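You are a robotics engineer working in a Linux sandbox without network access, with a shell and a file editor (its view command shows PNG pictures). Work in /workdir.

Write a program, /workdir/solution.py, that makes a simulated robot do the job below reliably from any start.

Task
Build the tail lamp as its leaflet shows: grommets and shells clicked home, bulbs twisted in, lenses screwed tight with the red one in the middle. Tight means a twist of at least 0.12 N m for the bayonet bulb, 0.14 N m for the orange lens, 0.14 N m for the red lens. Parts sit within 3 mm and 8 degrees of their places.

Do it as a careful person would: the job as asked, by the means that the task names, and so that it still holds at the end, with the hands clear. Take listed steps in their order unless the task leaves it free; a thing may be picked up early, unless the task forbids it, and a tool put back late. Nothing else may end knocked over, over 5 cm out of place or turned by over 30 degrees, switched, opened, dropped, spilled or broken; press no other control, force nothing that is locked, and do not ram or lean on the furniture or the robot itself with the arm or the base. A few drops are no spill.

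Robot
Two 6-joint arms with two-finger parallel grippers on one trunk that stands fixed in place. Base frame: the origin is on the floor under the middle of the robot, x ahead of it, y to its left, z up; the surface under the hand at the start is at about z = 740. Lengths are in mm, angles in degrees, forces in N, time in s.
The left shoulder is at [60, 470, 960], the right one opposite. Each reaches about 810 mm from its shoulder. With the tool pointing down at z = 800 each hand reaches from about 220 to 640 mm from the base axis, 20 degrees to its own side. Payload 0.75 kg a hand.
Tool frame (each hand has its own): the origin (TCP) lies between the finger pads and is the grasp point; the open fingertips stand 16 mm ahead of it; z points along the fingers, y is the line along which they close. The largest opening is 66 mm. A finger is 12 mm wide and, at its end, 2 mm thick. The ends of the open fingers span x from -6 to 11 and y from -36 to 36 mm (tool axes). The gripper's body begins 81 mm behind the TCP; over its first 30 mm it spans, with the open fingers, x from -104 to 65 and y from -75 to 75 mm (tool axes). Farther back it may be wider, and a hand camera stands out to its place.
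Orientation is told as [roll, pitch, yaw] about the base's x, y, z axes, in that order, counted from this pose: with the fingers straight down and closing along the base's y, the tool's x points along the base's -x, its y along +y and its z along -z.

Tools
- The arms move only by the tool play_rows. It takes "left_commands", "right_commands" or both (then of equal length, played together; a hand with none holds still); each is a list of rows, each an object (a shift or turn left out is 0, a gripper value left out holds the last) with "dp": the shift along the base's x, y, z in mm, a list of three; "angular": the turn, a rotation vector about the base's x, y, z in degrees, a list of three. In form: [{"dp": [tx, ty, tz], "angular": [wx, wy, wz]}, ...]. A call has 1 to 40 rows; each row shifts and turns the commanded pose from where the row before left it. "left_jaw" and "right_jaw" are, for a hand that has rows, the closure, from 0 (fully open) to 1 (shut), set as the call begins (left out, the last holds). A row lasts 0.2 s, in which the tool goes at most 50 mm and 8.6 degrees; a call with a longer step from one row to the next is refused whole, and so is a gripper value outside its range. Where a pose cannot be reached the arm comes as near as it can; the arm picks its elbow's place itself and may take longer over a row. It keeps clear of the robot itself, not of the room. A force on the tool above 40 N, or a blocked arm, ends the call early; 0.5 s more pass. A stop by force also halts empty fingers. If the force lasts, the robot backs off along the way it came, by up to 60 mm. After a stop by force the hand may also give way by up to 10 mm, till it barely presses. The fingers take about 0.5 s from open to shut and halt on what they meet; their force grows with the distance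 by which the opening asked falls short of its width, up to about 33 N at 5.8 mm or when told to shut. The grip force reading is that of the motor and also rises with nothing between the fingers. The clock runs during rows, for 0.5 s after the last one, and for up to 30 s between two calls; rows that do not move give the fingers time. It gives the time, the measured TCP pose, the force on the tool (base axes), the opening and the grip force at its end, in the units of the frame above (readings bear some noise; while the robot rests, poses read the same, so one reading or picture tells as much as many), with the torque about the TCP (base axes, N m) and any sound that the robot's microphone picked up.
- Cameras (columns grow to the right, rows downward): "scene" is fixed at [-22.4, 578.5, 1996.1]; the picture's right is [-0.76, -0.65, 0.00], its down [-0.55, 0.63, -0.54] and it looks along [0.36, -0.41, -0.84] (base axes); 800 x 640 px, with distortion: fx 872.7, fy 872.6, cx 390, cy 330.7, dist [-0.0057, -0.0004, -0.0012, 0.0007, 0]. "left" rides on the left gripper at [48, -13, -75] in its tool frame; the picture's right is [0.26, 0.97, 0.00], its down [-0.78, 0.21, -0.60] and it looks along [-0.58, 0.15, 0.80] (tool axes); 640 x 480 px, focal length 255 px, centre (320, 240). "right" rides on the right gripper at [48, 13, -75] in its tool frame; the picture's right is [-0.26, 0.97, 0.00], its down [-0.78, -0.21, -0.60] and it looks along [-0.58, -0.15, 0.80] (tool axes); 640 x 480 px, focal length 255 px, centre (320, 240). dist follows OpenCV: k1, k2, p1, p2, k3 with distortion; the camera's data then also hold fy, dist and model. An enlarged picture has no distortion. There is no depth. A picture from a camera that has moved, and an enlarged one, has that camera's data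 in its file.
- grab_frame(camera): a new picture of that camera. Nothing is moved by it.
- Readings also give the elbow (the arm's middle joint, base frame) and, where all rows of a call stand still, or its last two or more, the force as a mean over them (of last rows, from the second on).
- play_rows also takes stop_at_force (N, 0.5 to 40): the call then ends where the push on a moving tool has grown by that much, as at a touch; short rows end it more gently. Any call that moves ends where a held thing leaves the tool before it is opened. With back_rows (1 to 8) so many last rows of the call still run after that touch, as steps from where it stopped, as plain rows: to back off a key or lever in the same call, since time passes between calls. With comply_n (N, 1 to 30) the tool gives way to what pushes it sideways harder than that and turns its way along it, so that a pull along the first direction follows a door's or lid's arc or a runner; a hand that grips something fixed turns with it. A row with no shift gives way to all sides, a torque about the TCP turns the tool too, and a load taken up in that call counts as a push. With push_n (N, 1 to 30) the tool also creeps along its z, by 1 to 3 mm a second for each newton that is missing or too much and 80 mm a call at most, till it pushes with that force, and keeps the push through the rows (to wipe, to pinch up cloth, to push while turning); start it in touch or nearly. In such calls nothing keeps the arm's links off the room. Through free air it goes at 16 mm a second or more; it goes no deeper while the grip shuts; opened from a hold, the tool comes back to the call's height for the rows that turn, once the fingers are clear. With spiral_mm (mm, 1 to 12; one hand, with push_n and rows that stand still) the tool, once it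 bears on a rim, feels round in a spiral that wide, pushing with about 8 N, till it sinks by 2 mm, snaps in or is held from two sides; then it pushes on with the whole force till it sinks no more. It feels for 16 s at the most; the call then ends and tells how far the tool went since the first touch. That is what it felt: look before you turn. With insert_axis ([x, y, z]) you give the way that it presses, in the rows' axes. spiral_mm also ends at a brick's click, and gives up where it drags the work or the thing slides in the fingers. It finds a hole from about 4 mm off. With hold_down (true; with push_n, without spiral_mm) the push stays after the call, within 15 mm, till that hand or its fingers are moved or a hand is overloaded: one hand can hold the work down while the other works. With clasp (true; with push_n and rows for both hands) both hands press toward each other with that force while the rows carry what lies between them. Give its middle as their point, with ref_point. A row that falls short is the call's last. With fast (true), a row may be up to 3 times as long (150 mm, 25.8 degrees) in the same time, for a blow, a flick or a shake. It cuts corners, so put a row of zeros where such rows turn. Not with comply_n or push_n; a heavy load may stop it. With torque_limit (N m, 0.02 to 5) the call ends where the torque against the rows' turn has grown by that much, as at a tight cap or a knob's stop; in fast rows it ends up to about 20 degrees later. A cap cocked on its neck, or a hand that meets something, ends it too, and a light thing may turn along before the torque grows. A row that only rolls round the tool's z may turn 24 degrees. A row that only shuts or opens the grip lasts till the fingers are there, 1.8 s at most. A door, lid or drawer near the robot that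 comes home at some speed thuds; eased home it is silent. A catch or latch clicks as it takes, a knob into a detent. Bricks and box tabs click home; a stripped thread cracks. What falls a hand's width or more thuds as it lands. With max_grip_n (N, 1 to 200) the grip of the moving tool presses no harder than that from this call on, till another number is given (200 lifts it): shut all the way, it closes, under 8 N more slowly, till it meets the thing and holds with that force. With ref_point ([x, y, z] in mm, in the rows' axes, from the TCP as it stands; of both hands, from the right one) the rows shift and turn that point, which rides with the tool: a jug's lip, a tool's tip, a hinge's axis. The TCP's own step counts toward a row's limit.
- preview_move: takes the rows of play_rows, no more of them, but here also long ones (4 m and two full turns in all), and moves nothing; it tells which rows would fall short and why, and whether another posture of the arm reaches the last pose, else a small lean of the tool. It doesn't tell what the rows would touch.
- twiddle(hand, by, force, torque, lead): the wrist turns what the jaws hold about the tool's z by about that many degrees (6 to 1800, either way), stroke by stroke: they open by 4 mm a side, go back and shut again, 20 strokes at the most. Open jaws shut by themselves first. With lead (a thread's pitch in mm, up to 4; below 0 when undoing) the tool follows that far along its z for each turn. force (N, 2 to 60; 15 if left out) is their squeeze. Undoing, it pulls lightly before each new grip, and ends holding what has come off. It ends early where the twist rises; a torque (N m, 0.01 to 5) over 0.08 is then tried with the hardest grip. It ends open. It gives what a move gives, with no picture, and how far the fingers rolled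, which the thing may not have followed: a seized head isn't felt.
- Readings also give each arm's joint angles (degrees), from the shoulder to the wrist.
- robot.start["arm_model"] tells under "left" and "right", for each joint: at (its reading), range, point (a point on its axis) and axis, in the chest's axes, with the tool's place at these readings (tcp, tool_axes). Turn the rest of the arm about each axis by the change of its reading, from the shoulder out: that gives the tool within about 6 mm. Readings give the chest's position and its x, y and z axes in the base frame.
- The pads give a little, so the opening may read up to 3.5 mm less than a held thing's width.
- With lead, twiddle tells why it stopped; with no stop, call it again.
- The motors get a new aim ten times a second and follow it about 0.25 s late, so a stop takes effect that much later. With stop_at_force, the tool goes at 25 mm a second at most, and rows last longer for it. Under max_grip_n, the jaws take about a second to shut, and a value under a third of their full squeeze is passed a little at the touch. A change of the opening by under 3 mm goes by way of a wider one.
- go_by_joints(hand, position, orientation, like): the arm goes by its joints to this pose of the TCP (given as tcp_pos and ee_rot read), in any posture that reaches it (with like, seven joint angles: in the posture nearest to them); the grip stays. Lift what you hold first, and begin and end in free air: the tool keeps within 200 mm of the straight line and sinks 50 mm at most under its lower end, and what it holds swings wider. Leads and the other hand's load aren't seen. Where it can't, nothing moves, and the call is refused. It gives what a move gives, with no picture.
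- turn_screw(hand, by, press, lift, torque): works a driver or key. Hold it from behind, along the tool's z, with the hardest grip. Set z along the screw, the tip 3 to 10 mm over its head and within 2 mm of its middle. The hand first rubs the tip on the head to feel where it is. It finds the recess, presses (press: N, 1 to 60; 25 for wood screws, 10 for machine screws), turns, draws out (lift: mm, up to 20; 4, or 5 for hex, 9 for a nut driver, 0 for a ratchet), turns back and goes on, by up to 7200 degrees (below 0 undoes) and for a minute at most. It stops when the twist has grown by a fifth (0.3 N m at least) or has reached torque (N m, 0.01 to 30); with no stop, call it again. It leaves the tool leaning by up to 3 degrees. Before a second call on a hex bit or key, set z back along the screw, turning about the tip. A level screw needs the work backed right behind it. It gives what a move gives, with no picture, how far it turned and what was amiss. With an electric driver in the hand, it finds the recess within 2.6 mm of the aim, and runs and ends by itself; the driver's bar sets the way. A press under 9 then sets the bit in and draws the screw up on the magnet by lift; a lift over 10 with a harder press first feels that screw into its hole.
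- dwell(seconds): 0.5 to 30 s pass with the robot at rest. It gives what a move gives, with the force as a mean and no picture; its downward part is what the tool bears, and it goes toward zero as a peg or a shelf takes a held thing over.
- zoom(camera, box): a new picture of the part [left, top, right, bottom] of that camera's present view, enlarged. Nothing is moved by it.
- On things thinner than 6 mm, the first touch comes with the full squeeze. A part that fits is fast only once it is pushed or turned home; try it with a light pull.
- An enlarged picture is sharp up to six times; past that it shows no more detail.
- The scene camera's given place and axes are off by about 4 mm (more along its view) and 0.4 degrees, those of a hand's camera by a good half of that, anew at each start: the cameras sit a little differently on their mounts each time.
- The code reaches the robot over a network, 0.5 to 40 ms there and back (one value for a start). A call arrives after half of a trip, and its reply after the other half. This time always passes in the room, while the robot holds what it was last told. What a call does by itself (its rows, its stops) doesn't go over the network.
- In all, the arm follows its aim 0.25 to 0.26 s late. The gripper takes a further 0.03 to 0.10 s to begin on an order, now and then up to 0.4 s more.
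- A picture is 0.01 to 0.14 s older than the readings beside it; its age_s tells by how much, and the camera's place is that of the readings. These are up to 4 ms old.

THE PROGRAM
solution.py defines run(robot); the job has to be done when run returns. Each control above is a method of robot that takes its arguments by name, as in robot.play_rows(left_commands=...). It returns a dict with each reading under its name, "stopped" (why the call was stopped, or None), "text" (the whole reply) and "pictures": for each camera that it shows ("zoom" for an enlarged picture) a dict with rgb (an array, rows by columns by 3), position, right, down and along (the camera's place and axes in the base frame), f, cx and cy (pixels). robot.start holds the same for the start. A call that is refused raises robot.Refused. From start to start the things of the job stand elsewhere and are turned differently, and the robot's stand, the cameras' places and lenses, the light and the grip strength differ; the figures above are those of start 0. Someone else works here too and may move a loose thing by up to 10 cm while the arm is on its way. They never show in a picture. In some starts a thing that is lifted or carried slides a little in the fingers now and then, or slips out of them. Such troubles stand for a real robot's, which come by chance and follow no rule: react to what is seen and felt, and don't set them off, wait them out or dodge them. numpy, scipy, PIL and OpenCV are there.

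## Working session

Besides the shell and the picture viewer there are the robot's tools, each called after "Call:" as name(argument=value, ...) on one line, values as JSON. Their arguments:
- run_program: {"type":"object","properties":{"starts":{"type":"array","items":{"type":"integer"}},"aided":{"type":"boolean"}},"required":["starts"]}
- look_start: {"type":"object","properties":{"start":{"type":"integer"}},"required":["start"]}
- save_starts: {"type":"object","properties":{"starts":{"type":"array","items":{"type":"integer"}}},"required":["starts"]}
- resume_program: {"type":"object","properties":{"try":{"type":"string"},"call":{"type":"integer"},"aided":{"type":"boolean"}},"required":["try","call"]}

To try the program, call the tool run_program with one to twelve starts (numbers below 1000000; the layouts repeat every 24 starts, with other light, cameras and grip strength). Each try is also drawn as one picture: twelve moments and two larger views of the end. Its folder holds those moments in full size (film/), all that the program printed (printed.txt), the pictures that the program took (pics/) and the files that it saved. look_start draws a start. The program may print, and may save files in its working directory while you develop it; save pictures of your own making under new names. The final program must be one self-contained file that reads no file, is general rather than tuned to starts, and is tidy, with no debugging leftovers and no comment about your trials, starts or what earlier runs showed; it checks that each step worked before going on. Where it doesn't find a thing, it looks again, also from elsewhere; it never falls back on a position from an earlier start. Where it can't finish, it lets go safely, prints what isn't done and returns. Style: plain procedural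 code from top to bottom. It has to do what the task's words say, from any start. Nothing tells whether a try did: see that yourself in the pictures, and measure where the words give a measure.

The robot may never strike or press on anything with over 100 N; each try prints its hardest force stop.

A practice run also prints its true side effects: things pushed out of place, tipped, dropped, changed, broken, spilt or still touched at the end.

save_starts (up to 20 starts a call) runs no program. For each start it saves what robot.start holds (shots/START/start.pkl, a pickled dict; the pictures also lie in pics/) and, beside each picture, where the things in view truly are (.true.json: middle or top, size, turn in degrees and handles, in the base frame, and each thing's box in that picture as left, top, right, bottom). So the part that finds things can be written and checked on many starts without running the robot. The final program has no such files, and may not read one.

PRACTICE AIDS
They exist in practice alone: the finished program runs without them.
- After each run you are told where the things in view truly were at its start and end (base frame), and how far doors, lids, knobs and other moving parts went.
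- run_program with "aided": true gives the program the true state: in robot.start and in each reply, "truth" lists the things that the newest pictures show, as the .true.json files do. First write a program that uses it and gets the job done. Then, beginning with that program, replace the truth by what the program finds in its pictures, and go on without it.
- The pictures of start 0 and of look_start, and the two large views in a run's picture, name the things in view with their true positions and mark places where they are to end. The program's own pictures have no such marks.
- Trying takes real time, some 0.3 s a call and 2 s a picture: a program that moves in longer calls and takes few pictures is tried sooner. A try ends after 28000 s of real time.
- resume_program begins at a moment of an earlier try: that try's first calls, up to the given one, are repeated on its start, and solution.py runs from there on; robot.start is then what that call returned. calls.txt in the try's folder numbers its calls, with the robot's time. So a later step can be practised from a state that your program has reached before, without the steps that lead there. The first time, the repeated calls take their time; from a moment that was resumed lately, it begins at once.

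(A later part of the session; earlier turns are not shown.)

```bash
cd /workdir; cut -c1-170 runs/024_start1/notes.txt | grep -v "sink" | head -230
```

```text
[22 48s] [ -0.1  -0.1   0.3   1.1  -1.   -0.6   1.1   0.9   0.3   2.   -0.1  -0.8   0.    0.1  -0.   -0.1   0.1   0.2  -0.1  -1.1   0.7   3.   -1.   -0.6   0.7  -1.   -0.
  21.6 766.   -0.5]
[39 86s] [('spring', [340.0, 287.0], np.float64(1.73)), ('rivet disc', [389.0, 318.0], np.float64(1.55)), ('spring', [372.0, 236.0], np.float64(1.49)), ('rivet disc', [45
[39 86s] ==== STEP 0 fit_part grommet -136.0
[41 91s] locate grommet right tilt 2 [ 423.7 -409.8  749.5] [ 0.1  0.6 -0.5] merit 1.89 
[49 100s] at part False [ 0.1 -0.1 -0.2] 6.2
[50 101s] shut 20.5 [0.5 0.6 0.1] 0.8
[53 108s] plate 0.94 [ 0.3  0.2 -0.3] tilt 2.0 q [39.2 51.5 55.9  0.9 69.8 -3.3]
[54 108s] held grommet [ 3.5 -0.4 11.7  0.7  0. ] change [-0.8 -0.4 -0.4 -1.3  0. ] merit 1.32
[61 114s] held grommet [ 4.3 -0.1 10.7  4.3 -0.9] change [ 0.8  0.3 -1.   3.6 -0.9] merit 1.15
[66 118s] held grommet [ 4.1 -0.2 11.2  3.9 -0.8] change [-0.3 -0.1  0.4 -0.4  0.1] merit 1.15
[72 123s] seated? grommet [0.2 0.  0.2] merit 1.63 
[80 131s] HEARD snap
[81 133s] ==== STEP 1 fit_part grommet 136.0
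[83 137s] locate grommet right tilt 2 [ 422.6 -362.4  749.7] [-0.1  2.8 -0.3] merit 1.87 
[88 143s] at part True [-0.6  0.4  0.4] 1.4
[89 145s] shut 20.6 [-0.3  0.1  0.3] 0.0
[92 152s] held grommet [ 5.1 -0.4 11.7  0.7  0.4] change [ 1.5 -0.4 -0.6 -1.3  0.4] merit 1.62
[97 157s] held grommet [ 5.1 -0.4 11.7  0.7  0.4] change [ 0. -0. -0. -0. -0.] merit 1.60
[109 177s] locate grommet left tilt 2 [370.2  30.4 740.2] [0.2 0.4 0.2] merit 1.84 
[118 187s] at part True [-0.8 -0.4 -0.9] 1.4
[119 188s] shut 20.5 [-0.3  0.4 -1.1] -0.1
[122 194s] plate 0.95 [-0.2  0.3 -0.5] tilt 2.0 q [35.9 45.6 67.6 -1.1 65.4  1. ]
[123 194s] held grommet [ 2.5  0.4 10.5  0.4  0. ] change [-0.6  0.4 -0.5 -1.6  0. ] merit 1.47
[128 198s] held grommet [4.2 0.  8.1 5.  0.5] change [ 1.7 -0.4 -2.3  4.5  0.4] merit 1.17
[134 203s] held grommet [ 2.8  0.3 10.3  2.5  0.8] change [-1.5  0.3  2.1 -2.5  0.3] merit 1.39
[138 207s] held grommet [ 4.6 -0.   7.6  5.5  0.1] change [ 1.8 -0.3 -2.7  3.  -0.7] merit 1.23
[150 217s] held grommet [ 2.9  0.3 10.1  2.9  0.9] change [-1.7  0.3  2.5 -2.6  0.8] merit 1.30
[156 222s] held grommet [3.3 0.2 9.6 3.6 1. ] change [ 0.4 -0.1 -0.5  0.7  0.1] merit 1.27
[161 227s] seated? grommet [-0.1 -0.   0. ] merit 1.61 
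[168 234s] HEARD snap
[171 237s] ==== STEP 2 fit_part spring -82.0
[173 242s] locate spring left tilt 32 [372.6 234.5 748.4] [ 0.5 -1.9  0.4] merit 1.53 TRUE [370.0, 238.0, 755.0] tilt 0
[178 248s] at part True [0.2 0.2 1. ] 2.4
[179 249s] shut 16.8 [-1.2  0.1  0.5] 0.2
[182 256s] plate 0.95 [-0.3 -0.2  0.7] tilt 32.0 q [51.  57.9 47.4 -1.4 43.6  1. ]
[183 256s] held spring [ 3.8  0.2 12.9 28.   0.1] change [ 0.9  0.2 -0.2 -4.   0.1] merit 1.38
[190 262s] held spring [ 1.   0.2 17.9 26.3  0.1] change [-2.8 -0.   5.1 -1.7  0. ] merit 1.05
[197 268s] held spring [ 0.4  0.3 18.4 26.   0.5] change [-0.6  0.1  0.4 -0.3  0.4] merit 1.09
[208 277s] seated? spring [0.2 0.2 0.2] merit 1.43 TRUE [495.0, -57.0, 777.0] tilt 0
[208 277s] ==== STEP 3 fit_part spring 0.0
[210 281s] locate spring left tilt 14 [404.9 184.1 747.3] [ 0.5 -1.8 -0.7] merit 1.68 TRUE [403.0, 188.0, 755.0] tilt 0
[216 288s] at part True [ 0.3 -0.7  0.5] 1.3
[217 289s] shut 16.2 [0.1 0.5 0.4] 0.4
[220 295s] plate 0.92 [ 0.  -0.  -0.2] tilt 14.0 q [46.3 56.4 46.  -1.3 64.9  0.9]
[221 295s] held spring [ 3.2  0.2 13.  15.   0. ] change [-0.3  0.2  0.6  1.   0. ] merit 1.37
[227 300s] held spring [ 2.1  0.4 14.9  7.7 -0.4] change [-1.1  0.2  1.9 -7.3 -0.5] merit 1.26
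[233 306s] held spring [ 2.4 -0.1 19.2  7.6  0.3] change [ 0.3 -0.5  4.3 -0.1  0.8] merit 1.22
[239 311s] held spring [ 0.8  0.5 16.3  6.2 -0.5] change [-1.6  0.6 -2.9 -1.5 -0.8] merit 1.24
[251 322s] seated? spring [ 0.7 -0.1 -0.1] merit 1.72 TRUE [496.0, 25.0, 777.0] tilt 0
[251 322s] ==== STEP 4 fit_part spring 82.0
[253 326s] locate spring left tilt 2 [340.8 285.5 746.1] [ 0.8 -1.4 -1.9] merit 1.52 TRUE [338.0, 288.0, 755.0] tilt 0
[258 332s] at part True [0.6 0.  0.7] 0.7
[259 334s] shut 15.6 [-0.9  0.9  0.4] -0.6
[262 340s] plate 0.93 [ 0.   0.2 -0.3] tilt 2.0 q [40.5 52.1 52.9 -1.2 74.   0.7]
[263 340s] held spring [ 3.   0.2 12.5  1.9 -0.5] change [ 0.5  0.2  0.1 -0.1 -0.5] merit 1.35
[270 346s] held spring [ 3.   0.1 12.5  0.1  0.5] change [ 0.  -0.1 -0.  -1.8  0.9] merit 1.30
[276 352s] seated? spring [0.1 0.4 0.5] merit 1.69 TRUE [495.0, 107.0, 777.0] tilt 0
[276 352s] ==== STEP 5 fit_part rivet disc -82.0
[278 357s] locate rivet disc left tilt 32 [390.2 317.4 755.6] [ 1.2 -0.9 -0.4] merit 1.59 TRUE [386.0, 320.0, 759.0] tilt 0
[283 362s] at part True [-0.6  0.5  0.1] 0.5
[284 364s] shut 24.4 [-0.3  0.6  0.3] -0.2
[287 371s] plate 0.96 [-0.  -0.2  0.3] tilt 32.0 q [51.1 57.6 47.6 -1.4 44.6  1. ]
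[288 371s] held rivet disc [ 4.   0.3 12.3 31.9 -0.1] change [ 0.2  0.3  0.1 -0.1 -0.1] merit 1.64
[294 376s] held rivet disc [ 4.   0.3 12.2 31.9 -0.1] change [ 0. -0. -0. -0.  0.] merit 1.56
[303 385s] seated? rivet disc [ 0.7 -0.5 -0.1] merit 1.68 TRUE [495.0, -57.0, 787.0] tilt 0
[303 385s] ==== STEP 6 fit_part rivet disc 0.0
[305 389s] locate rivet disc left tilt 14 [454.4 216.4 754.9] [ 1.2 -0.8 -1.1] merit 1.72 TRUE [452.0, 219.0, 759.0] tilt 0
[310 394s] at part True [-0.1 -0.4  0.1] 1.6
[311 396s] shut 24.5 [-0.1 -0.5  0.1] -0.1
[314 401s] plate 0.94 [-0.2  0.1 -0. ] tilt 14.0 q [46.4 55.7 45.8 -1.2 65.2  0.7]
[315 401s] held rivet disc [ 3.5  0.3 12.1 13.6 -0.1] change [-0.2  0.3 -0.1 -0.4 -0.1] merit 1.55
[321 406s] held rivet disc [ 3.5  0.3 12.1 13.5 -0.1] change [-0.  -0.   0.  -0.1  0.1] merit 1.57
[330 415s] seated? rivet disc [ 1.3 -0.4 -0.3] merit 1.63 TRUE [495.0, 25.0, 787.0] tilt 0
[330 415s] ==== STEP 7 fit_part rivet disc 82.0
[332 419s] locate rivet disc left tilt 2 [421.6 267.3 754.6] [ 0.5 -0.4 -1.4] merit 1.65 TRUE [419.0, 270.0, 759.0] tilt 0
[337 425s] at part True [-0.2 -0.1  0.8] 1.0
[338 426s] shut 24.6 [0.  0.1 0.4] 0.7
[341 432s] plate 0.92 [ 0.1  0.1 -0.3] tilt 2.0 q [40.5 51.8 52.5 -1.1 74.6  0.8]
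[342 432s] held rivet disc [ 3.6  0.3 12.2  2.7 -0.2] change [-0.1  0.3 -0.2  0.7 -0.2] merit 1.54
[348 437s] held rivet disc [ 3.6  0.3 12.2  2.8 -0.3] change [-0.  0.  0.  0. -0.] merit 1.43
[354 442s] seated? rivet disc [ 0.1 -0.1 -0.2] merit 1.72 TRUE [495.0, 107.0, 787.0] tilt 0
[354 442s] ==== STEP 8 fit_part shell -82.0
[356 447s] locate shell left tilt 32 [436.7 349.3 749.2] [-0.9  0.2  1.2] merit 1.58 TRUE [435.0, 352.0, 767.0] tilt 0
[360 452s] at part True [0.2 0.2 0.6] 1.3
[361 454s] shut 30.0 [ 1.  -0.6  1.5] 0.3
[364 461s] plate 0.98 [0.  0.  0.5] tilt 32.0 q [51.2 56.4 46.1 -1.4 46.2  1.2]
[365 461s] held shell [ 4.   0.1 13.3 32.2 -0.9] change [-1.2  0.1  0.6  0.2 -0.9] merit 1.50
[370 465s] held shell [ 4.   0.1 13.3 32.2 -0.8] change [-0.   0.   0.   0.1  0. ] merit 1.49
[381 476s]   push [ -0.2 -82.1   1.5] 3.5
[382 477s] HEARD snap
[382 477s]   push [ -0.2 -81.8   0.6] 4.7
[385 480s] seated? shell [0.1 0.2 1.1] merit 1.64 TRUE [495.0, -57.0, 786.0] tilt 0
[385 480s] ==== STEP 9 fit_part shell 0.0
[387 485s] locate shell left tilt 14 [501.7 247.7 748.4] [-0.1 -0.4  0.4] merit 1.55 TRUE [500.0, 251.0, 767.0] tilt 0
[391 489s] at part True [-0.2 -0.7  0.7] 1.7
[392 491s] shut 30.4 [ 0.9 -0.9  1.3] 0.5
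[395 497s] plate 0.97 [-0.   0.1 -0.2] tilt 14.0 q [46.4 55.2 44.1 -1.5 67.9  1.1]
[396 497s] held shell [ 4.   0.1 13.2 14.5  0.3] change [-1.1  0.1  0.3  0.5  0.3] merit 1.60
[401 501s] held shell [ 4.   0.1 13.2 14.5  0.3] change [ 0. -0. -0.  0.  0.] merit 1.52
[413 512s] HEARD snap
[413 512s]   push [0.  0.3 0.4] 4.7
[416 515s] seated? shell [-0.3  0.3  0.8] merit 1.67 TRUE [495.0, 25.0, 786.0] tilt 0
[416 515s] ==== STEP 10 fit_part shell 82.0
[418 519s] locate shell left tilt 2 [469.5 298.6 748.9] [-0.1  0.1  0.9] merit 1.70 TRUE [467.0, 301.0, 767.0] tilt 0
[424 525s] at part True [0.6 0.  0.7] 1.4
[425 527s] shut 30.2 [0.6 0.1 0.5] 3.6
[428 532s] plate 0.97 [-0.1  0.1 -0.1] tilt 2.0 q [40.5 51.3 50.7 -1.1 76.9  1.2]
[429 532s] held shell [ 3.9  0.1 13.4  2.7 -0.1] change [-0.4  0.1  0.9  0.7 -0.1] merit 1.50
[435 537s] held shell [ 3.8  0.1 13.4  2.7 -0.1] change [-0.   0.  -0.  -0.1 -0. ] merit 1.52
[446 548s]   push [ 0.4 82.1  1.2] 3.2
[447 549s] HEARD snap
[447 549s]   push [ 0.9 82.3  0.4] 6.3
[450 552s] seated? shell [-0.1  0.2  1.4] merit 1.77 TRUE [495.0, 107.0, 786.0] tilt 0
[450 552s] ==== STEP 11 fit_part reflector 82.0
[453 562s] locate reflector right tilt 41 [ 499.5 -384.5  740.1] [-1.3  0.1  0.1] merit 1.43 TRUE [503.0, -381.0, 747.0] tilt 0
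[458 568s] at part True [ 0.1 -0.2  0.3] 1.5
[459 570s] shut 41.3 [-0.  -0.6 -0. ] 1.1
[462 578s] plate 0.91 [ 0.  -0.   0.3] tilt 41.0 q [52.7 60.5 41.   1.2 37.  -3.3]
[463 578s] held reflector [ 4.2 -0.2 11.4 41.4  1.5] change [ 0.9 -0.2 -0.9  0.4  1.5] merit 1.15
[470 583s] held reflector [ 4.2 -0.2 11.4 41.3  1.6] change [-0.   0.   0.  -0.1  0.1] merit 1.10
[478 591s] seated? reflector [ 0.2 -0.   0.7] merit 1.26 TRUE [495.0, 107.0, 800.0] tilt 0
[478 591s] ==== STEP 12 fit_part reflector 0.0
[480 596s] locate reflector right tilt 23 [ 517.8 -270.2  740.7] [-0.7  1.2  0.7] merit 1.35 TRUE [520.0, -267.0, 747.0] tilt 0
[486 603s] at part True [-0.4  0.2  0.8] 1.5
[487 605s] shut 41.0 [-1.   1.2  1. ] -0.2
[490 611s] plate 0.88 [0.2 0.1 0. ] tilt 23.0 q [48.3 55.9 43.2  1.4 57.  -3.4]
[491 611s] held reflector [ 4.8 -0.3 13.2 23.5  0.3] change [ 0.2 -0.3  0.5  0.5  0.3] merit 1.07
[496 616s] held reflector [ 4.8 -0.3 13.4 23.5  0.3] change [-0.1 -0.   0.2 -0.  -0. ] merit 1.15
[503 623s] seated? reflector [0.3 0.3 0.8] merit 1.50 TRUE [495.0, 25.0, 800.0] tilt 0
[503 623s] ==== STEP 13 fit_part reflector -82.0
[505 626s] locate reflector right tilt 8 [ 545.2 -149.1  740.1] [-1.3 -1.2  0.1] merit 1.54 TRUE [546.0, -145.0, 747.0] tilt 0
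[512 634s] at part True [0.8 0.1 1. ] 0.9
[513 636s] shut 41.9 [0.3 0.3 0.9] 0.4
[516 641s] plate 0.98 [ 0.1  0.1 -0.2] tilt 8.0 q [43.1 52.8 46.6  1.4 71.4 -3.1]
[517 641s] held reflector [ 4.  -0.2 13.1  8.1  0.1] change [-0.1 -0.2  0.2  0.1  0.1] merit 1.37
[524 647s] held reflector [ 3.9 -0.1 13.1  8.   0.3] change [-0.   0.   0.1 -0.1  0.2] merit 1.38
[529 652s] HEARD pop
[532 655s] seated? reflector [-0.3 -0.2  0.4] merit 1.48 TRUE [495.0, -57.0, 800.0] tilt 0
[540 663s] HEARD snap
[542 666s] ==== STEP 14 fit_part bulb 82.0
[544 671s] locate bulb right tilt 41 [ 420.6 -317.3  744.6] [-0.5  2.5  0.6] merit 1.42 TRUE [422.0, -271.0, 762.0] tilt 0
[548 675s] at part True [ 0.3 -0.3  0.8] 1.9
[549 677s] shut 17.4 [0.4 0.4 0.6] 1.7
[552 684s] plate 0.95 [-0.  -0.1  0.4] tilt 41.0 q [52.6 59.5 40.1  1.6 38.6 -3.5]
[553 684s] held bulb [ 5.7 -0.2 10.5 41.7  1.6] change [ 1.3 -0.2 -1.6  0.7  1.6] merit 1.24
[558 689s] held bulb [ 5.9 -0.2 10.1 41.9  1.6] change [ 0.2  0.1 -0.5  0.2  0. ] merit 1.27
[568 698s] seated? bulb [0.8 1.1 1. ] merit 1.34 TRUE [420.0, -226.0, 762.0] tilt 0
[568 698s] ==== STEP 15 fit_part bulb 0.0
[570 703s] locate bulb right tilt 23 [ 417.7 -226.9  743.6] [-1.   2.9 -0.4] merit 1.25 TRUE [420.0, -226.0, 762.0] tilt 0
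[575 709s] at part True [-0.5  0.4 -0.1] 0.5
[576 710s] shut 17.1 [-0.7  0.2 -0.2] 0.7
[579 717s] plate 0.94 [ 0.   0.  -0.3] tilt 23.0 q [48.4 54.4 43.3  1.2 58.2 -3.3]
[580 717s] held bulb [ 5.7 -0.1  9.8 21.8  0.4] change [ 2.  -0.1 -2.  -1.2  0.4] merit 1.38
[586 722s] held bulb [ 5.8 -0.1  9.6 21.7  0.2] change [ 0.1 -0.  -0.2 -0.2 -0.2] merit 1.38
[595 731s] seated? bulb [0.9 1.  0.5] merit 1.36 TRUE [495.0, 25.0, 810.0] tilt 0
[595 731s] ==== STEP 16 fit_part bulb -82.0
[597 735s] locate bulb right tilt 8 [ 417.7 -274.1  744.5] [-2.4  0.7  0.5] merit 1.32 TRUE [420.0, -271.0, 762.0] tilt 0
[602 741s] at part True [ 0.1 -0.2  0.1] 0.4
[603 742s] shut 17.3 [-0.4 -0.5  0.2] 0.2
[606 748s] plate 0.93 [-0.1  0.1 -0. ] tilt 8.0 q [43.3 51.6 46.2  0.9 73.1 -3. ]
[607 748s] held bulb [ 3.9 -0.1 11.8  7.4  0.1] change [ 0.7 -0.1 -0.4 -0.6  0.1] merit 1.47
[614 754s] held bulb [ 3.9 -0.1 12.   7.4  0.3] change [-0.   0.   0.1 -0.1  0.2] merit 1.40
[623 763s] seated? bulb [-0.   0.1  2.1] merit 1.40 TRUE [495.0, -57.0, 810.0] tilt 0
[623 763s] ==== STEP 17 tighten bulb -82.0
[625 766s] twist bulb -82.0 right 5 plate 0.96 [-0.2  0.8  0.1]
[626 766s] seated? bulb [-0.1  0.5  2.2] merit 1.52 TRUE [495.0, -57.0, 810.0] tilt 0
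[630 772s]  shut [-0.1 -0.5 -0. ] 17.5 -0.1
[631 774s]   turn 10.0 [-0.  -0.2 -0.1] -0.3 -0.01
[632 776s]   turn 20.0 [ 0.2 -0.  -0.1] -0.1 0.02
[633 777s]   turn 30.0 [ 0.8 -0.3 -0.7] 9.1 0.01
[634 779s]   turn 40.0 [ 1.  -0.4 -1. ] 11.9 0.01
[635 781s]   turn 50.0 [ 0.8 -0.4 -0.9] 7.6 0.04
[636 783s]   turn 60.0 [ 0.9 -0.6 -1.1] 8.6 0.11
[637 784s]   turn 70.0 [ 0.8 -0.9 -1.1] 5.6 0.14
[638 786s]   turn 80.0 [ 0.8 -1.4 -1.5] 5.8 0.16
[639 788s]   turn 90.0 [ 0.3 -1.5 -1.8] 5.8 0.2
[641 791s] ==== STEP 18 tighten bulb 0.0
[644 801s] twist bulb 0.0 left 16 plate 0.91 [0.3 0.2 0.1]
[645 801s] seated? bulb [1.5 0.5 0.1] merit 1.33 TRUE [495.0, 25.0, 810.0] tilt 0
[649 807s]  shut [ 0.6  0.3 -3.7] 17.4 -0.5
[650 809s]   turn 10.0 [-0.2 -0.3 -0.8] 4.5 0.03
[651 810s]   turn 20.0 [ 0.2 -0.5 -0.9] 4.7 0.06
[652 812s]   turn 30.0 [-0.2 -0.5 -0.9] 0.6 0.04
[653 814s]   turn 40.0 [ 0.2 -0.4 -1.3] 2.6 0.0
[654 816s]   turn 50.0 [ 0.3 -0.4 -1.6] 5.4 -0.01
[655 817s]   turn 60.0 [ 0.3 -0.7 -1.8] 6.1 0.0
[656 819s]   turn 70.0 [ 0.2 -0.7 -2.1] 6.8 0.07
[657 821s]   turn 80.0 [-0.  -0.5 -2.4] 6.1 0.13
[658 823s]   turn 90.0 [-0.  -0.4 -2.5] 7.5 0.18
[659 825s]   turn 100.0 [-0.1 -0.6 -2.5] 6.7 0.2
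[660 826s] HEARD pop
[673 838s]   push [ 0.4  0.3 62.2] 12.3
[674 839s]   push [ 0.4  0.1 62.1] 12.6
[675 840s]   push [ 0.5  0.2 62. ] 14.3
[676 842s]   push [ 0.6  0.2 62. ] 16.0
[677 843s]   push [ 0.6  0.2 62. ] 18.0
Traceback (most recent call last):
  File "solution.py", line 1306, in run
    _job(REC)
    ~~~~^^^^^
  File "solution.py", line 1260, in job
    step(w, *arguments)
    ~~~~^^^^^^^^^^^^^^^
  File "solution.py", line 1219, in tighten
    reseat(w, hand, kind, seat, since)
    ~~~~~~^^^^^^^^^^^^^^^^^^^^^^^^^^^^
  File "solution.py", line 1147, in reseat
    raise Trouble("a shell has come loose")
<run_path>.Trouble: a shell has come loose
```

```bash
cd /workdir && tail -22 runs/024_start2/notes.txt | head -14 | cut -c1-200; grep -n "STEP\|locate" runs/024_start2/notes.txt | cut -c1-150; echo; sed -n '/STEP 11/,$p' runs/024_start5/notes.txt | cut -c1-150 | grep -v "^  \|Trace" | awk '/STEP 1[12]/{s=1} /STEP 14/{s=0} !(s && /sink/)'; sed -n '/^\[660/,/^\[674/p' runs/024_start1/notes.txt
```

```text
    ~~~~^^^^^
  File "solution.py", line 1260, in job
    step(w, *arguments)
    ~~~~^^^^^^^^^^^^^^^
  File "solution.py", line 1155, in fit_part
    insert(w, hand, seat)
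    ~~~~~~^^^^^^^^^^^^^^^
  File "solution.py", line 1102, in insert
    bring_over(w, hand, on_plate(w, *seat), kind.entry - kind.seat + 20)
    ~~~~~~~~~~^^^^^^^^^^^^^^^^^^^^^^^^^^^^^^^^^^^^^^^^^^^^^^^^^^^^^^^^^^
  File "solution.py", line 1031, in bring_over
    carry(w, hand, *reaching(w, hand, goal + rise * UP, heading, tilt, held.tip), held.tip, level=level_over(w))
    ~~~~~^^^^^^^^^^^^^^^^^^^^^^^^^^^^^^^^^^^^^^^^^^^^^^^^^^^^^^^^^^^^^^^^^^^^^^^^^^^^^^^^^^^^^^^^^^^^^^^^^^^^^^^
  File "solution.py", line 267, in carry
4:[35 75s] ==== STEP 0 fit_part grommet -136.0
5:[37 79s] locate grommet right tilt 2 [ 437.3 -368.4  749.7] [ 0.1  0.9 -0.3] merit 1.89 
22:[79 122s] ==== STEP 1 fit_part grommet 136.0
23:[81 126s] locate grommet right tilt 2 [ 431.4 -323.2  749.4] [ 1.4  1.4 -0.6] merit 1.84 
34:[108 166s] locate grommet left tilt 2 [371.4  30.9 739.5] [ 1.4  0.9 -0.5] merit 1.81 
53:[152 210s] ==== STEP 2 fit_part spring -82.0
54:[154 214s] locate spring left tilt 29 [424.2 239.8 748.3] [-0.8  0.8  0.3] merit 1.50 TRUE [422.0, 236.0, 755.0] tilt 0
71:[188 249s] ==== STEP 3 fit_part spring 0.0
72:[190 254s] locate spring left tilt 14 [405.4 294.1 746.7] [ 0.7 -1.6 -1.3] merit 1.57 TRUE [402.0, 293.0, 755.0] tilt 0
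80:[210 278s] ==== STEP 4 fit_part spring 82.0
81:[212 282s] locate spring left tilt 2 [385.2 352.4 745. ] [ 1.   0.1 -3. ] merit 1.56 TRUE [383.0, 350.0, 755.0] tilt 0
84:[222 295s] locate spring left tilt 2 [390.8 352.4 748. ] [5.6 0.  0. ] merit 0.02 TRUE [422.0, 327.0, 755.0] tilt 0
85:[225 298s] locate spring left tilt 2 [424.7 328.8 746.5] [-0.1 -0.4 -1.5] merit 1.47 TRUE [422.0, 327.0, 755.0] tilt 0

[592 683s] ==== STEP 11 fit_part reflector 82.0
[595 692s] locate reflector right tilt 41 [ 576.9 -283.   739.8] [-0.1  0.6 -0.2] merit 1.48 TRUE [581.0, -277.0, 747.0] tilt 0
[599 697s] at part True [-0.1  0.3  0.7] 1.0
[600 699s] shut 41.7 [0.8 0.8 1. ] 1.8
[603 706s] plate 0.93 [0.2 0.3 0.9] tilt 41.0 q [51.5 59.1 43.2  6.  35.6 -3.2]
[604 706s] held reflector [ 3.3 -0.5 13.  40.9 -0.3] change [-1.4 -0.5  0.6 -0.1 -0.3] merit 1.17
[609 710s] held reflector [ 3.3 -0.4 12.9 40.8 -0.3] change [-0.   0.1 -0.  -0.1 -0. ] merit 1.32
[616 717s] seated? reflector [0.3 0.1 1. ] merit 1.29 TRUE [495.0, 107.0, 800.0] tilt 0
[616 717s] ==== STEP 12 fit_part reflector 0.0
[618 721s] locate reflector right tilt 23 [ 599.8 -150.3  738.3] [-0.2  0.4 -1.7] merit 1.62 TRUE [603.0, -144.0, 747.0] tilt 0
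[624 728s] at part True [-0.7 -0.5 -0.2] 1.3
[625 730s] shut 42.0 [-0.8  0.3 -0.3] 0.4
[628 735s] plate 0.92 [ 0.  -0.  -0.1] tilt 23.0 q [47.2 54.3 45.9  5.5 55.7 -2.7]
[629 735s] held reflector [ 3.  -0.2 11.9 23.5 -0.3] change [-0.  -0.2 -0.1  0.5 -0.3] merit 1.14
[634 739s] held reflector [ 3.  -0.2 12.  23.5 -0.3] change [-0.  -0.   0.2 -0.  -0. ] merit 1.17
[641 746s] seated? reflector [ 0.4 -0.2  0.9] merit 1.50 TRUE [495.0, 25.0, 800.0] tilt 0
[641 746s] ==== STEP 13 fit_part reflector -82.0
[643 751s] locate reflector right tilt 8 [ 488.1 -318.9  739.1] [-1.   0.5 -0.9] merit 1.59 TRUE [493.0, -313.0, 747.0] tilt 0
[648 757s] at part True [ 0.2 -0.5  0.8] 0.9
[649 759s] shut 40.7 [ 0.7 -0.4  0.9] -0.2
[652 765s] plate 0.98 [ 0.2 -0.1 -0.5] tilt 8.0 q [42.1 52.6 46.7  4.8 71.7 -2. ]
[653 765s] held reflector [ 3.4 -0.1 12.3  7.3 -0. ] change [-0.9 -0.1 -0.5 -0.7 -0. ] merit 1.28
[657 768s] held reflector [ 3.4 -0.1 12.2  7.4 -0.1] change [-0.  -0.1 -0.   0.1 -0.1] merit 1.33
[666 776s] held reflector [ 3.5 -0.1 12.2  7.4  0. ] change [ 0.   0.  -0.   0.   0.2] merit 1.34
[674 784s] seated? reflector [-0.5 -0.7  1. ] merit 1.34 TRUE [495.0, -57.0, 800.0] tilt 0
[674 784s] ==== STEP 14 fit_part bulb 82.0
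[677 795s] locate bulb left tilt 14 [393.7 -66.5 743.4] [ 2.  -0.3 -0.6] merit 1.42 TRUE [395.0, -61.0, 762.0] tilt 0
[681 799s] at part True [ 0.1  0.7 -0.1] 0.5
[682 801s] shut 17.1 [ 0.7 -0.   2.6] -1.0
[685 806s] plate 0.96 [-0.  -0.1  0.5] tilt 14.0 q [39.9 38.8 71.5 -0.4 55.   0.9]
[686 806s] held bulb [ 1.6 -0.1 11.2 15.8  1.8] change [-3.1 -0.1 -3.2  1.8  1.8] merit 0.96
[693 812s] held bulb [ 1.2 -0.  11.8 16.5  1.1] change [-0.3  0.1  0.6  0.8 -0.7] merit 0.93
[693 812s]   sink [ 0.1  0.4 10.5] -2.5 17.1
[694 813s]   sink [0.  0.3 9. ] 1.9 16.8
[695 814s]   sink [ 1.3 -0.6  6.5] 1.9 16.8
[696 815s] HEARD pop
[696 815s]   sink [ 1.7 -0.1  5.3] 1.7 17.1
[697 816s]   sink [0.9 0.9 0.5] 1.9 17.2
[700 819s] seated? bulb [ 0.6 -0.6  0.7] merit 1.37 TRUE [495.0, 107.0, 810.0] tilt 0
[702 821s]   sink [0.2 0.3 4.5] 0.4 0.5
[703 822s]   sink [ 0.7 -0.3  3.8] 1.3 0.5
[704 823s]   sink [ 0.9 -0.8  3.1] 4.1 0.5
[705 824s]   sink [ 1. -1.  3.] 7.8 0.5
[706 825s]   push [ 1.8 81.  64.5] 10.5
[707 826s]   push [ 2.  80.9 64.4] 13.0
[708 827s]   push [ 2.  80.9 64.4] 17.6
[709 829s]   push [ 2.  80.9 64.3] 19.8
<run_path>.Trouble: a shell has come loose
[660 826s] HEARD pop
[664 831s]   sink [-0.4  0.3  1.9] -0.4 0.2
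[665 832s]   sink [-0.4  0.3  1.9] 0.7 0.2
[666 833s]   sink [-0.3  0.3  1.4] -0.2 0.2
[667 833s]   sink [-0.1  0.4  0.9] 0.8 0.2
[668 834s]   sink [-0.1  0.4  0.9] 2.9 0.2
[669 835s]   sink [0.  0.4 0.8] 3.4 0.2
[670 836s]   sink [0.1 0.3 0.8] 4.2 0.2
[671 836s]   sink [0.2 0.3 0.8] 5.6 0.2
[672 837s]   sink [0.2 0.3 0.7] 6.8 0.2
[673 838s]   push [ 0.4  0.3 62.2] 12.3
[674 839s]   push [ 0.4  0.1 62.1] 12.6
```

```bash
cd /workdir && ls && wc -l src/* && cat build.sh && cat src/a_base.py
```

```text
build.sh
old
pics
runs
shots
solution.py
src
start0
tmp
  317 src/a_base.py
  294 src/b_vision.py
   82 src/c_parts.py
   97 src/d_plan.py
   48 src/dev.py
  169 src/e_find.py
  302 src/f_job.py
   15 src/x1.py
   28 src/x2.py
   67 src/x3.py
   21 src/x4.py
   25 src/x5.py
   20 src/xr.py
   11 src/xu.py
 1496 total
#!/bin/bash
cd /workdir; cat src/a_base.py src/b_vision.py src/c_parts.py src/d_plan.py src/e_find.py "$@" > solution.py; python3 -c "import solution"
"""Builds the three-lamp tail light: grommets, springs, discs, shells, reflectors, bulbs, lenses.

Lengths are in mm and angles in degrees. The arms' readings are off by a few degrees, so the hand
cameras first calibrate each arm against the base plate; every pose below is then a true one.
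"""
import re
from types import SimpleNamespace

import cv2
import numpy as np
from scipy.ndimage import map_coordinates
from scipy.spatial.transform import Rotation

HANDS = ("left", "right")
SIDE = {"left": -1.0, "right": 1.0}
UP = np.array([0.0, 0.0, 1.0])
DOWNWARD = np.diag([-1.0, 1.0, -1.0])
UPPER_ARM, FOREARM, HAND = np.array([59.55, 0.0, 300.0]), 300.0, 199.74
PAD = np.array([3.65, 0.0, 12.0])  # where the fingertips pinch, in tool axes
END = np.array([3.65, 0.0, 15.7])  # where they end
OPENING = 66.0
TABLE, PLATE_TOP = 740.0, 766.0

# Each joint rests off its aim by SAG, give or take PLAY, and yields by 1 / STIFFNESS degrees per N m.
SAG = np.array([-0.07, 1.13, 0.39, 0.14, 0.05, -0.24])
PLAY = np.array([0.13, 0.84, 0.35, 0.15, 0.17, 0.14])
STIFFNESS = np.array([5.0, 5.5, 5.0, 3.0, 3.0, 3.0])

# The estimate holds, per arm, six joint offsets, the shoulder's shift, the camera's shift and turn and
# the shoulder's droop; then the plate's place and yaw.
ARM = {"left": slice(0, 16), "right": slice(16, 32)}
PLATE = slice(32, 36)
ARM_SPREAD = [0.4, 0.4, 0.3, 1.5, 2.5, 2.5, 4, 4, 2, 1.8, 1.8, 1.8, 0.2, 0.2, 0.2, 0.2]
ARM_DRIFT = [0.01, 0.02, 0.02, 0.04, 0.04, 0.04, 0.2, 0.2, 0.2, 0, 0, 0, 0, 0, 0, 0]


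class Trouble(Exception):
    """A step that could not be done."""


# ---------------------------------------------------------------- geometry

def rz(angle):
    c, s = np.cos(np.radians(angle)), np.sin(np.radians(angle))
    return np.array([[c, -s, 0], [s, c, 0], [0, 0, 1.0]])


def ry(angle):
    c, s = np.cos(np.radians(angle)), np.sin(np.radians(angle))
    return np.array([[c, 0, s], [0, 1.0, 0], [-s, 0, c]])


def turned(vector):
    return cv2.Rodrigues(np.radians(np.asarray(vector, float)))[0]


def turn_of(matrix):
    return Rotation.from_matrix(matrix).as_rotvec(degrees=True)


def apart(a, b):
    """The level distance between two points."""
    return np.linalg.norm(a[:2] - b[:2])


def attitude(heading, tilt):
    """Tool axes with the fingers leaning towards the heading and closing level across it."""
    return rz(heading) @ ry(-tilt) @ DOWNWARD


def shoulder(hand):
    return np.array([60.0, -470.0 * SIDE[hand], 960.0])


def bearing(hand, point):
    d = point[:2] - shoulder(hand)[:2]
    return np.degrees(np.arctan2(d[1], d[0]))


def forward(hand, q):
    s = SIDE[hand]
    upper = rz(s * q[0]) @ ry(q[1])
    fore = upper @ ry(q[2])
    axes = fore @ rz(s * q[3]) @ ry(q[4]) @ rz(s * q[5])
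    return shoulder(hand) + upper @ UPPER_ARM + fore[:, 2] * FOREARM + axes[:, 2] * HAND, axes


def inverse(hand, tcp, axes):
    s = SIDE[hand]
    wrist = tcp - axes[:, 2] * HAND - shoulder(hand)
    length = np.linalg.norm(UPPER_ARM)
    crank = np.arctan2(UPPER_ARM[0], UPPER_ARM[2])
    bend = np.arccos(np.clip((wrist @ wrist - length ** 2 - FOREARM ** 2) / (2 * length * FOREARM), -1, 1))
    lean = np.arctan2(np.hypot(wrist[0], wrist[1]), wrist[2]) - crank
    lean -= np.arctan2(FOREARM * np.sin(bend), length + FOREARM * np.cos(bend))
    q1, q2, q3 = np.degrees([np.arctan2(wrist[1], wrist[0]), lean, bend + crank])
    m = (rz(q1) @ ry(q2 + q3)).T @ axes
    q4, q5, q6 = np.degrees([np.arctan2(m[1, 2], m[0, 2]), np.arccos(np.clip(m[2, 2], -1, 1)),
                             np.arctan2(m[2, 1], -m[2, 0])])
    return np.array([s * q1, q2, q3, s * q4, q5, s * q6])


def lever(q):
    """How much more than usual the arm's weight bears on the shoulder."""
    return np.sin(np.radians(q[1] + 11)) + np.sin(np.radians(q[1] + q[2])) - 1.7


def sag(q):
    return SAG + [0, 0.75 * lever(q), 0, 0, 0, 0]


def joint_error(estimate, hand, q):
    """By how much the joints truly stand off their readings q."""
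    arm = estimate[ARM[hand]]
    error = arm[:6].copy()
    error[1] += arm[15] * lever(q)
    return error


def true_pose(estimate, hand, q):
    tcp, axes = forward(hand, q + joint_error(estimate, hand, q))
    return tcp + estimate[ARM[hand]][6:9], axes


def joints_for(w, hand, point, heading, tilt, tip=PAD):
    """The readings at which the tool's point tip truly is at point."""
    axes = attitude(heading, tilt)
    q = inverse(hand, point - axes @ tip - w.estimate[ARM[hand]][6:9], axes)
    return q - joint_error(w.estimate, hand, q)


def tip_place(w, hand, tip=PAD, q=None):
    tcp, axes = true_pose(w.estimate, hand, w.arm[hand].q if q is None else q)
    return tcp + axes @ tip


def jacobian(function, x, step=1e-3):
    here = function(x)
    return np.array([(function(x + d) - here) / step for d in np.eye(len(x)) * step]).T


def on_plate(w, x, y, z):
    plate = w.estimate[PLATE]
    return plate[:3] + rz(plate[3]) @ [x, y, z]


# ---------------------------------------------------------------- moving

def read_pose(reply, hand):
    axes = Rotation.from_euler("xyz", reply[hand + "_ee_rot"], degrees=True).as_matrix() @ DOWNWARD
    return np.array(reply[hand + "_tcp_pos"], float), axes


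def note(w, reply):
    """Takes over the readings and the sounds of a reply."""
    for hand in HANDS:
        arm = w.arm[hand]
        arm.pose = read_pose(reply, hand)
        arm.q = inverse(hand, *arm.pose)
        arm.gap = reply[hand + "_finger_gap"]
        arm.load = reply[hand + "_contact_force"][2]
        arm.twist = reply[hand + "_moment"][2]
    w.sounds += re.findall("snap|pop|crack", str(reply.get("heard")))


def new_world(robot):
    w = SimpleNamespace(robot=robot, arm={}, sounds=[], loose=[], built=[], holders=[], working=None)
    w.estimate = np.r_[np.zeros(32), 500.0, 0.0, PLATE_TOP, 0.0]
    w.spread = np.diag(np.r_[ARM_SPREAD, ARM_SPREAD, 100, 100, 0.3, 10] ** 2)
    for hand in HANDS:
        tcp, axes = read_pose(robot.start, hand)
        camera = robot.start["pictures"][hand]
        w.arm[hand] = SimpleNamespace(aim=(tcp + 6.5 * UP, DOWNWARD), ahead=np.zeros(6), heading=0.0, tilt=0.0,
                                      held=None, f=camera["f"], centre=np.array([camera["cx"], camera["cy"]]),
                                      mount=(axes.T @ (camera["position"] - tcp), axes.T @ camera_axes(camera)))
    note(w, robot.start)
    return w


def aim_of(w, hand):
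    return inverse(hand, *w.arm[hand].aim)


def send(w, hand, aims, **options):
    """Plays the rows that lead the aim through these joint angles."""
    arm = w.arm[hand]
    poses = [arm.aim]
    for q in aims:
        (place, axes), (goal, goal_axes) = poses[-1], forward(hand, q)
        turn = turn_of(goal_axes @ axes.T)
        count = 1 + int(max(np.linalg.norm(goal - place) / 48, np.linalg.norm(turn) / 8.3))
        poses += [(place + (goal - place) * k / count, turned(turn * k / count) @ axes) for k in range(1, count + 1)]
    for first in range(0, len(poses) - 1, 40):
        leg = poses[first:first + 41]
        rows = [{"dp": (b[0] - a[0]).tolist(), "angular": turn_of(b[1] @ a[1].T).tolist()} for a, b in zip(leg, leg[1:])]
        reply = w.robot.play_rows(**{hand + "_commands": rows}, **options)
        note(w, reply)
        arm.aim = arm.pose if reply["stopped"] else leg[-1]
        if reply["stopped"]:
            raise Trouble(reply["stopped"])


def yielding(w, hand, force, tip=PAD):
    """By how much the joints' aims must lead for tip to bear down with this force."""
    slope = jacobian(lambda q: tip_place(w, hand, tip, q), w.arm[hand].q)
    return -force * np.degrees(slope[2]) / 1000 / STIFFNESS


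def follow(w, hand, path, speed, lead=0, **options):
    """Leads the joints gently along a fine path, each aimed ahead by its play; speed is in mm a row."""
    arm = w.arm[hand]
    poses = [forward(hand, q) for q in path]
    cost = [max(np.linalg.norm(b[0] - a[0]) / speed, np.linalg.norm(turn_of(b[1] @ a[1].T)) / 5.5, abs(step).max() / 9)
            for a, b, step in zip(poses, poses[1:], np.diff(path, axis=0))]
    clock = np.r_[0, np.cumsum(np.array(cost) + 1e-6)]
    count = int(clock[-1]) + 5
    pace = np.minimum(np.minimum(np.arange(1, count + 1) / 3, np.arange(count, 0, -1) ** 1.5 / 8), 1)
    rows = np.array([np.interp(np.r_[0, np.cumsum(pace)] / pace.sum() * clock[-1], clock, q) for q in path.T]).T
    aims = []
    for q, step in zip(rows[1:], np.diff(rows, axis=0)):
        arm.ahead = np.where(abs(step) > 0.01, np.sign(step), arm.ahead)
        aims.append(q - sag(q) + arm.ahead * PLAY + lead)
    send(w, hand, aims, **options)


def straight(w, hand, start, goal, tip):
    """The joint path that takes tip along a straight line between two (point, heading, tilt) poses."""
    poses = np.linspace(np.r_[tuple(start)], np.r_[tuple(goal)], 16)
    return np.array([joints_for(w, hand, pose[:3], *pose[3:], tip) for pose in poses])


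def straight_from_here(w, hand, goal, tip):
    arm = w.arm[hand]
    path = straight(w, hand, (tip_place(w, hand, tip), arm.heading, arm.tilt), goal, tip)
    return path + np.outer(np.linspace(1, 0, len(path)), arm.q - path[0])


def within_reach(q):
    return q[1] < 68.5 and 33 < q[2] < 160 and 14 < q[4] < 118 and abs(q[3]) < 125 and abs(q[5]) < 165


def reaching(w, hand, point, heading, tilt, tip):
    """The pose, with as much more tilt as the arm needs to get there."""
    while tilt < 65 and joints_for(w, hand, point, heading, tilt, tip)[2] < 32:
        tilt += 1
    return point, heading, tilt


def glide(w, hand, point, tip=PAD, speed=8, **options):
    """Moves the tool's point tip slowly straight to point."""
    arm = w.arm[hand]
    goal = reaching(w, hand, point, arm.heading, arm.tilt, tip)
    follow(w, hand, straight_from_here(w, hand, goal, tip), speed, **options)
    arm.tilt = goal[2]


def carry(w, hand, point, heading, tilt, tip=PAD, level=865, **options):
    """Moves tip up to the level, across by the joints, and down to point."""
    arm, here = w.arm[hand], tip_place(w, hand, tip)
    lifted = reaching(w, hand, np.r_[here[:2], max(here[2], level)], arm.heading, arm.tilt, tip)
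    above = reaching(w, hand, np.r_[point[:2], max(point[2], level)], heading, tilt, tip)
    up, down = straight_from_here(w, hand, lifted, tip), straight(w, hand, above, (point, heading, tilt), tip)
    across = np.linspace(up[-1], down[0], 32)
    for q in across[1:-1]:
        place = tip_place(w, hand, tip, q)
        q[1] -= np.degrees(max(level - place[2], 0) / np.linalg.norm((place - shoulder(hand))[:2]))
    follow(w, hand, np.vstack([up, across, down]), 28, **options)
    arm.heading, arm.tilt = heading, tilt


def nudge(w, hand, shift, tip=PAD):
    """Shifts tip a little with the shoulder and the wrist, which answer best to small steps."""
    arm = w.arm[hand]
    slope = jacobian(lambda q: tip_place(w, hand, tip, q), arm.q)
    free = [1, 3, 4] if shift[2] else [3, 4]
    step = np.zeros(6)
    step[free] = np.linalg.solve(slope[:len(free), free], shift[:len(free)])
    ahead = np.where(abs(step) > 0.05, np.sign(step), arm.ahead)
    aim = aim_of(w, hand) + (ahead - arm.ahead) * PLAY * [0, 1, 0, 0.6, 0.6, 0]
    arm.ahead = ahead
    count = 1 + int(np.linalg.norm(shift) / 2)
    send(w, hand, aim + np.outer(np.arange(1, count + 1) / count, step))


def approach(w, hand, point, tip=PAD, within=0.6):
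    """Lowers tip onto point in short steps, mending its side error on the way; fails if it bears on something."""
    arm = w.arm[hand]
    if tip_place(w, hand, tip)[2] > point[2] + 13:
        glide(w, hand, point + 8 * UP, tip)
    for step in range(14):
        error = point - tip_place(w, hand, tip)
        aside = np.linalg.norm(error[:2])
        if arm.load > 6 or aside > 15:
            return False
        if aside < within * (1 + step / 12) and error[2] > -1.2:
            break
        down = max(0.6 * error[2], -3.5) if error[2] < -1.2 and aside < 2 - error[2] / 2 else 0
        nudge(w, hand, np.r_[0.8 * error[:2] * (aside > within / 2), down], tip)
    return True


def push(w, hand, force, tip=PAD):
    """Bears down on what tip touches by so many newtons more, without a side load."""
    send(w, hand, aim_of(w, hand) + np.outer([1 / 3, 2 / 3, 1], yielding(w, hand, force, tip)))


def jaw(hand, gap):
    return {hand + "_jaw": float(np.clip(1 - gap / OPENING, 0, 1))}


def slacken(w, hand, rows=1, **options):
    """Aims the shoulder at where it stands, so that it neither presses nor creeps."""
    arm, aim = w.arm[hand], aim_of(w, hand)
    aim[1], arm.ahead[1] = (arm.q - sag(arm.q))[1], 0
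    send(w, hand, [aim] * rows, **options)
```

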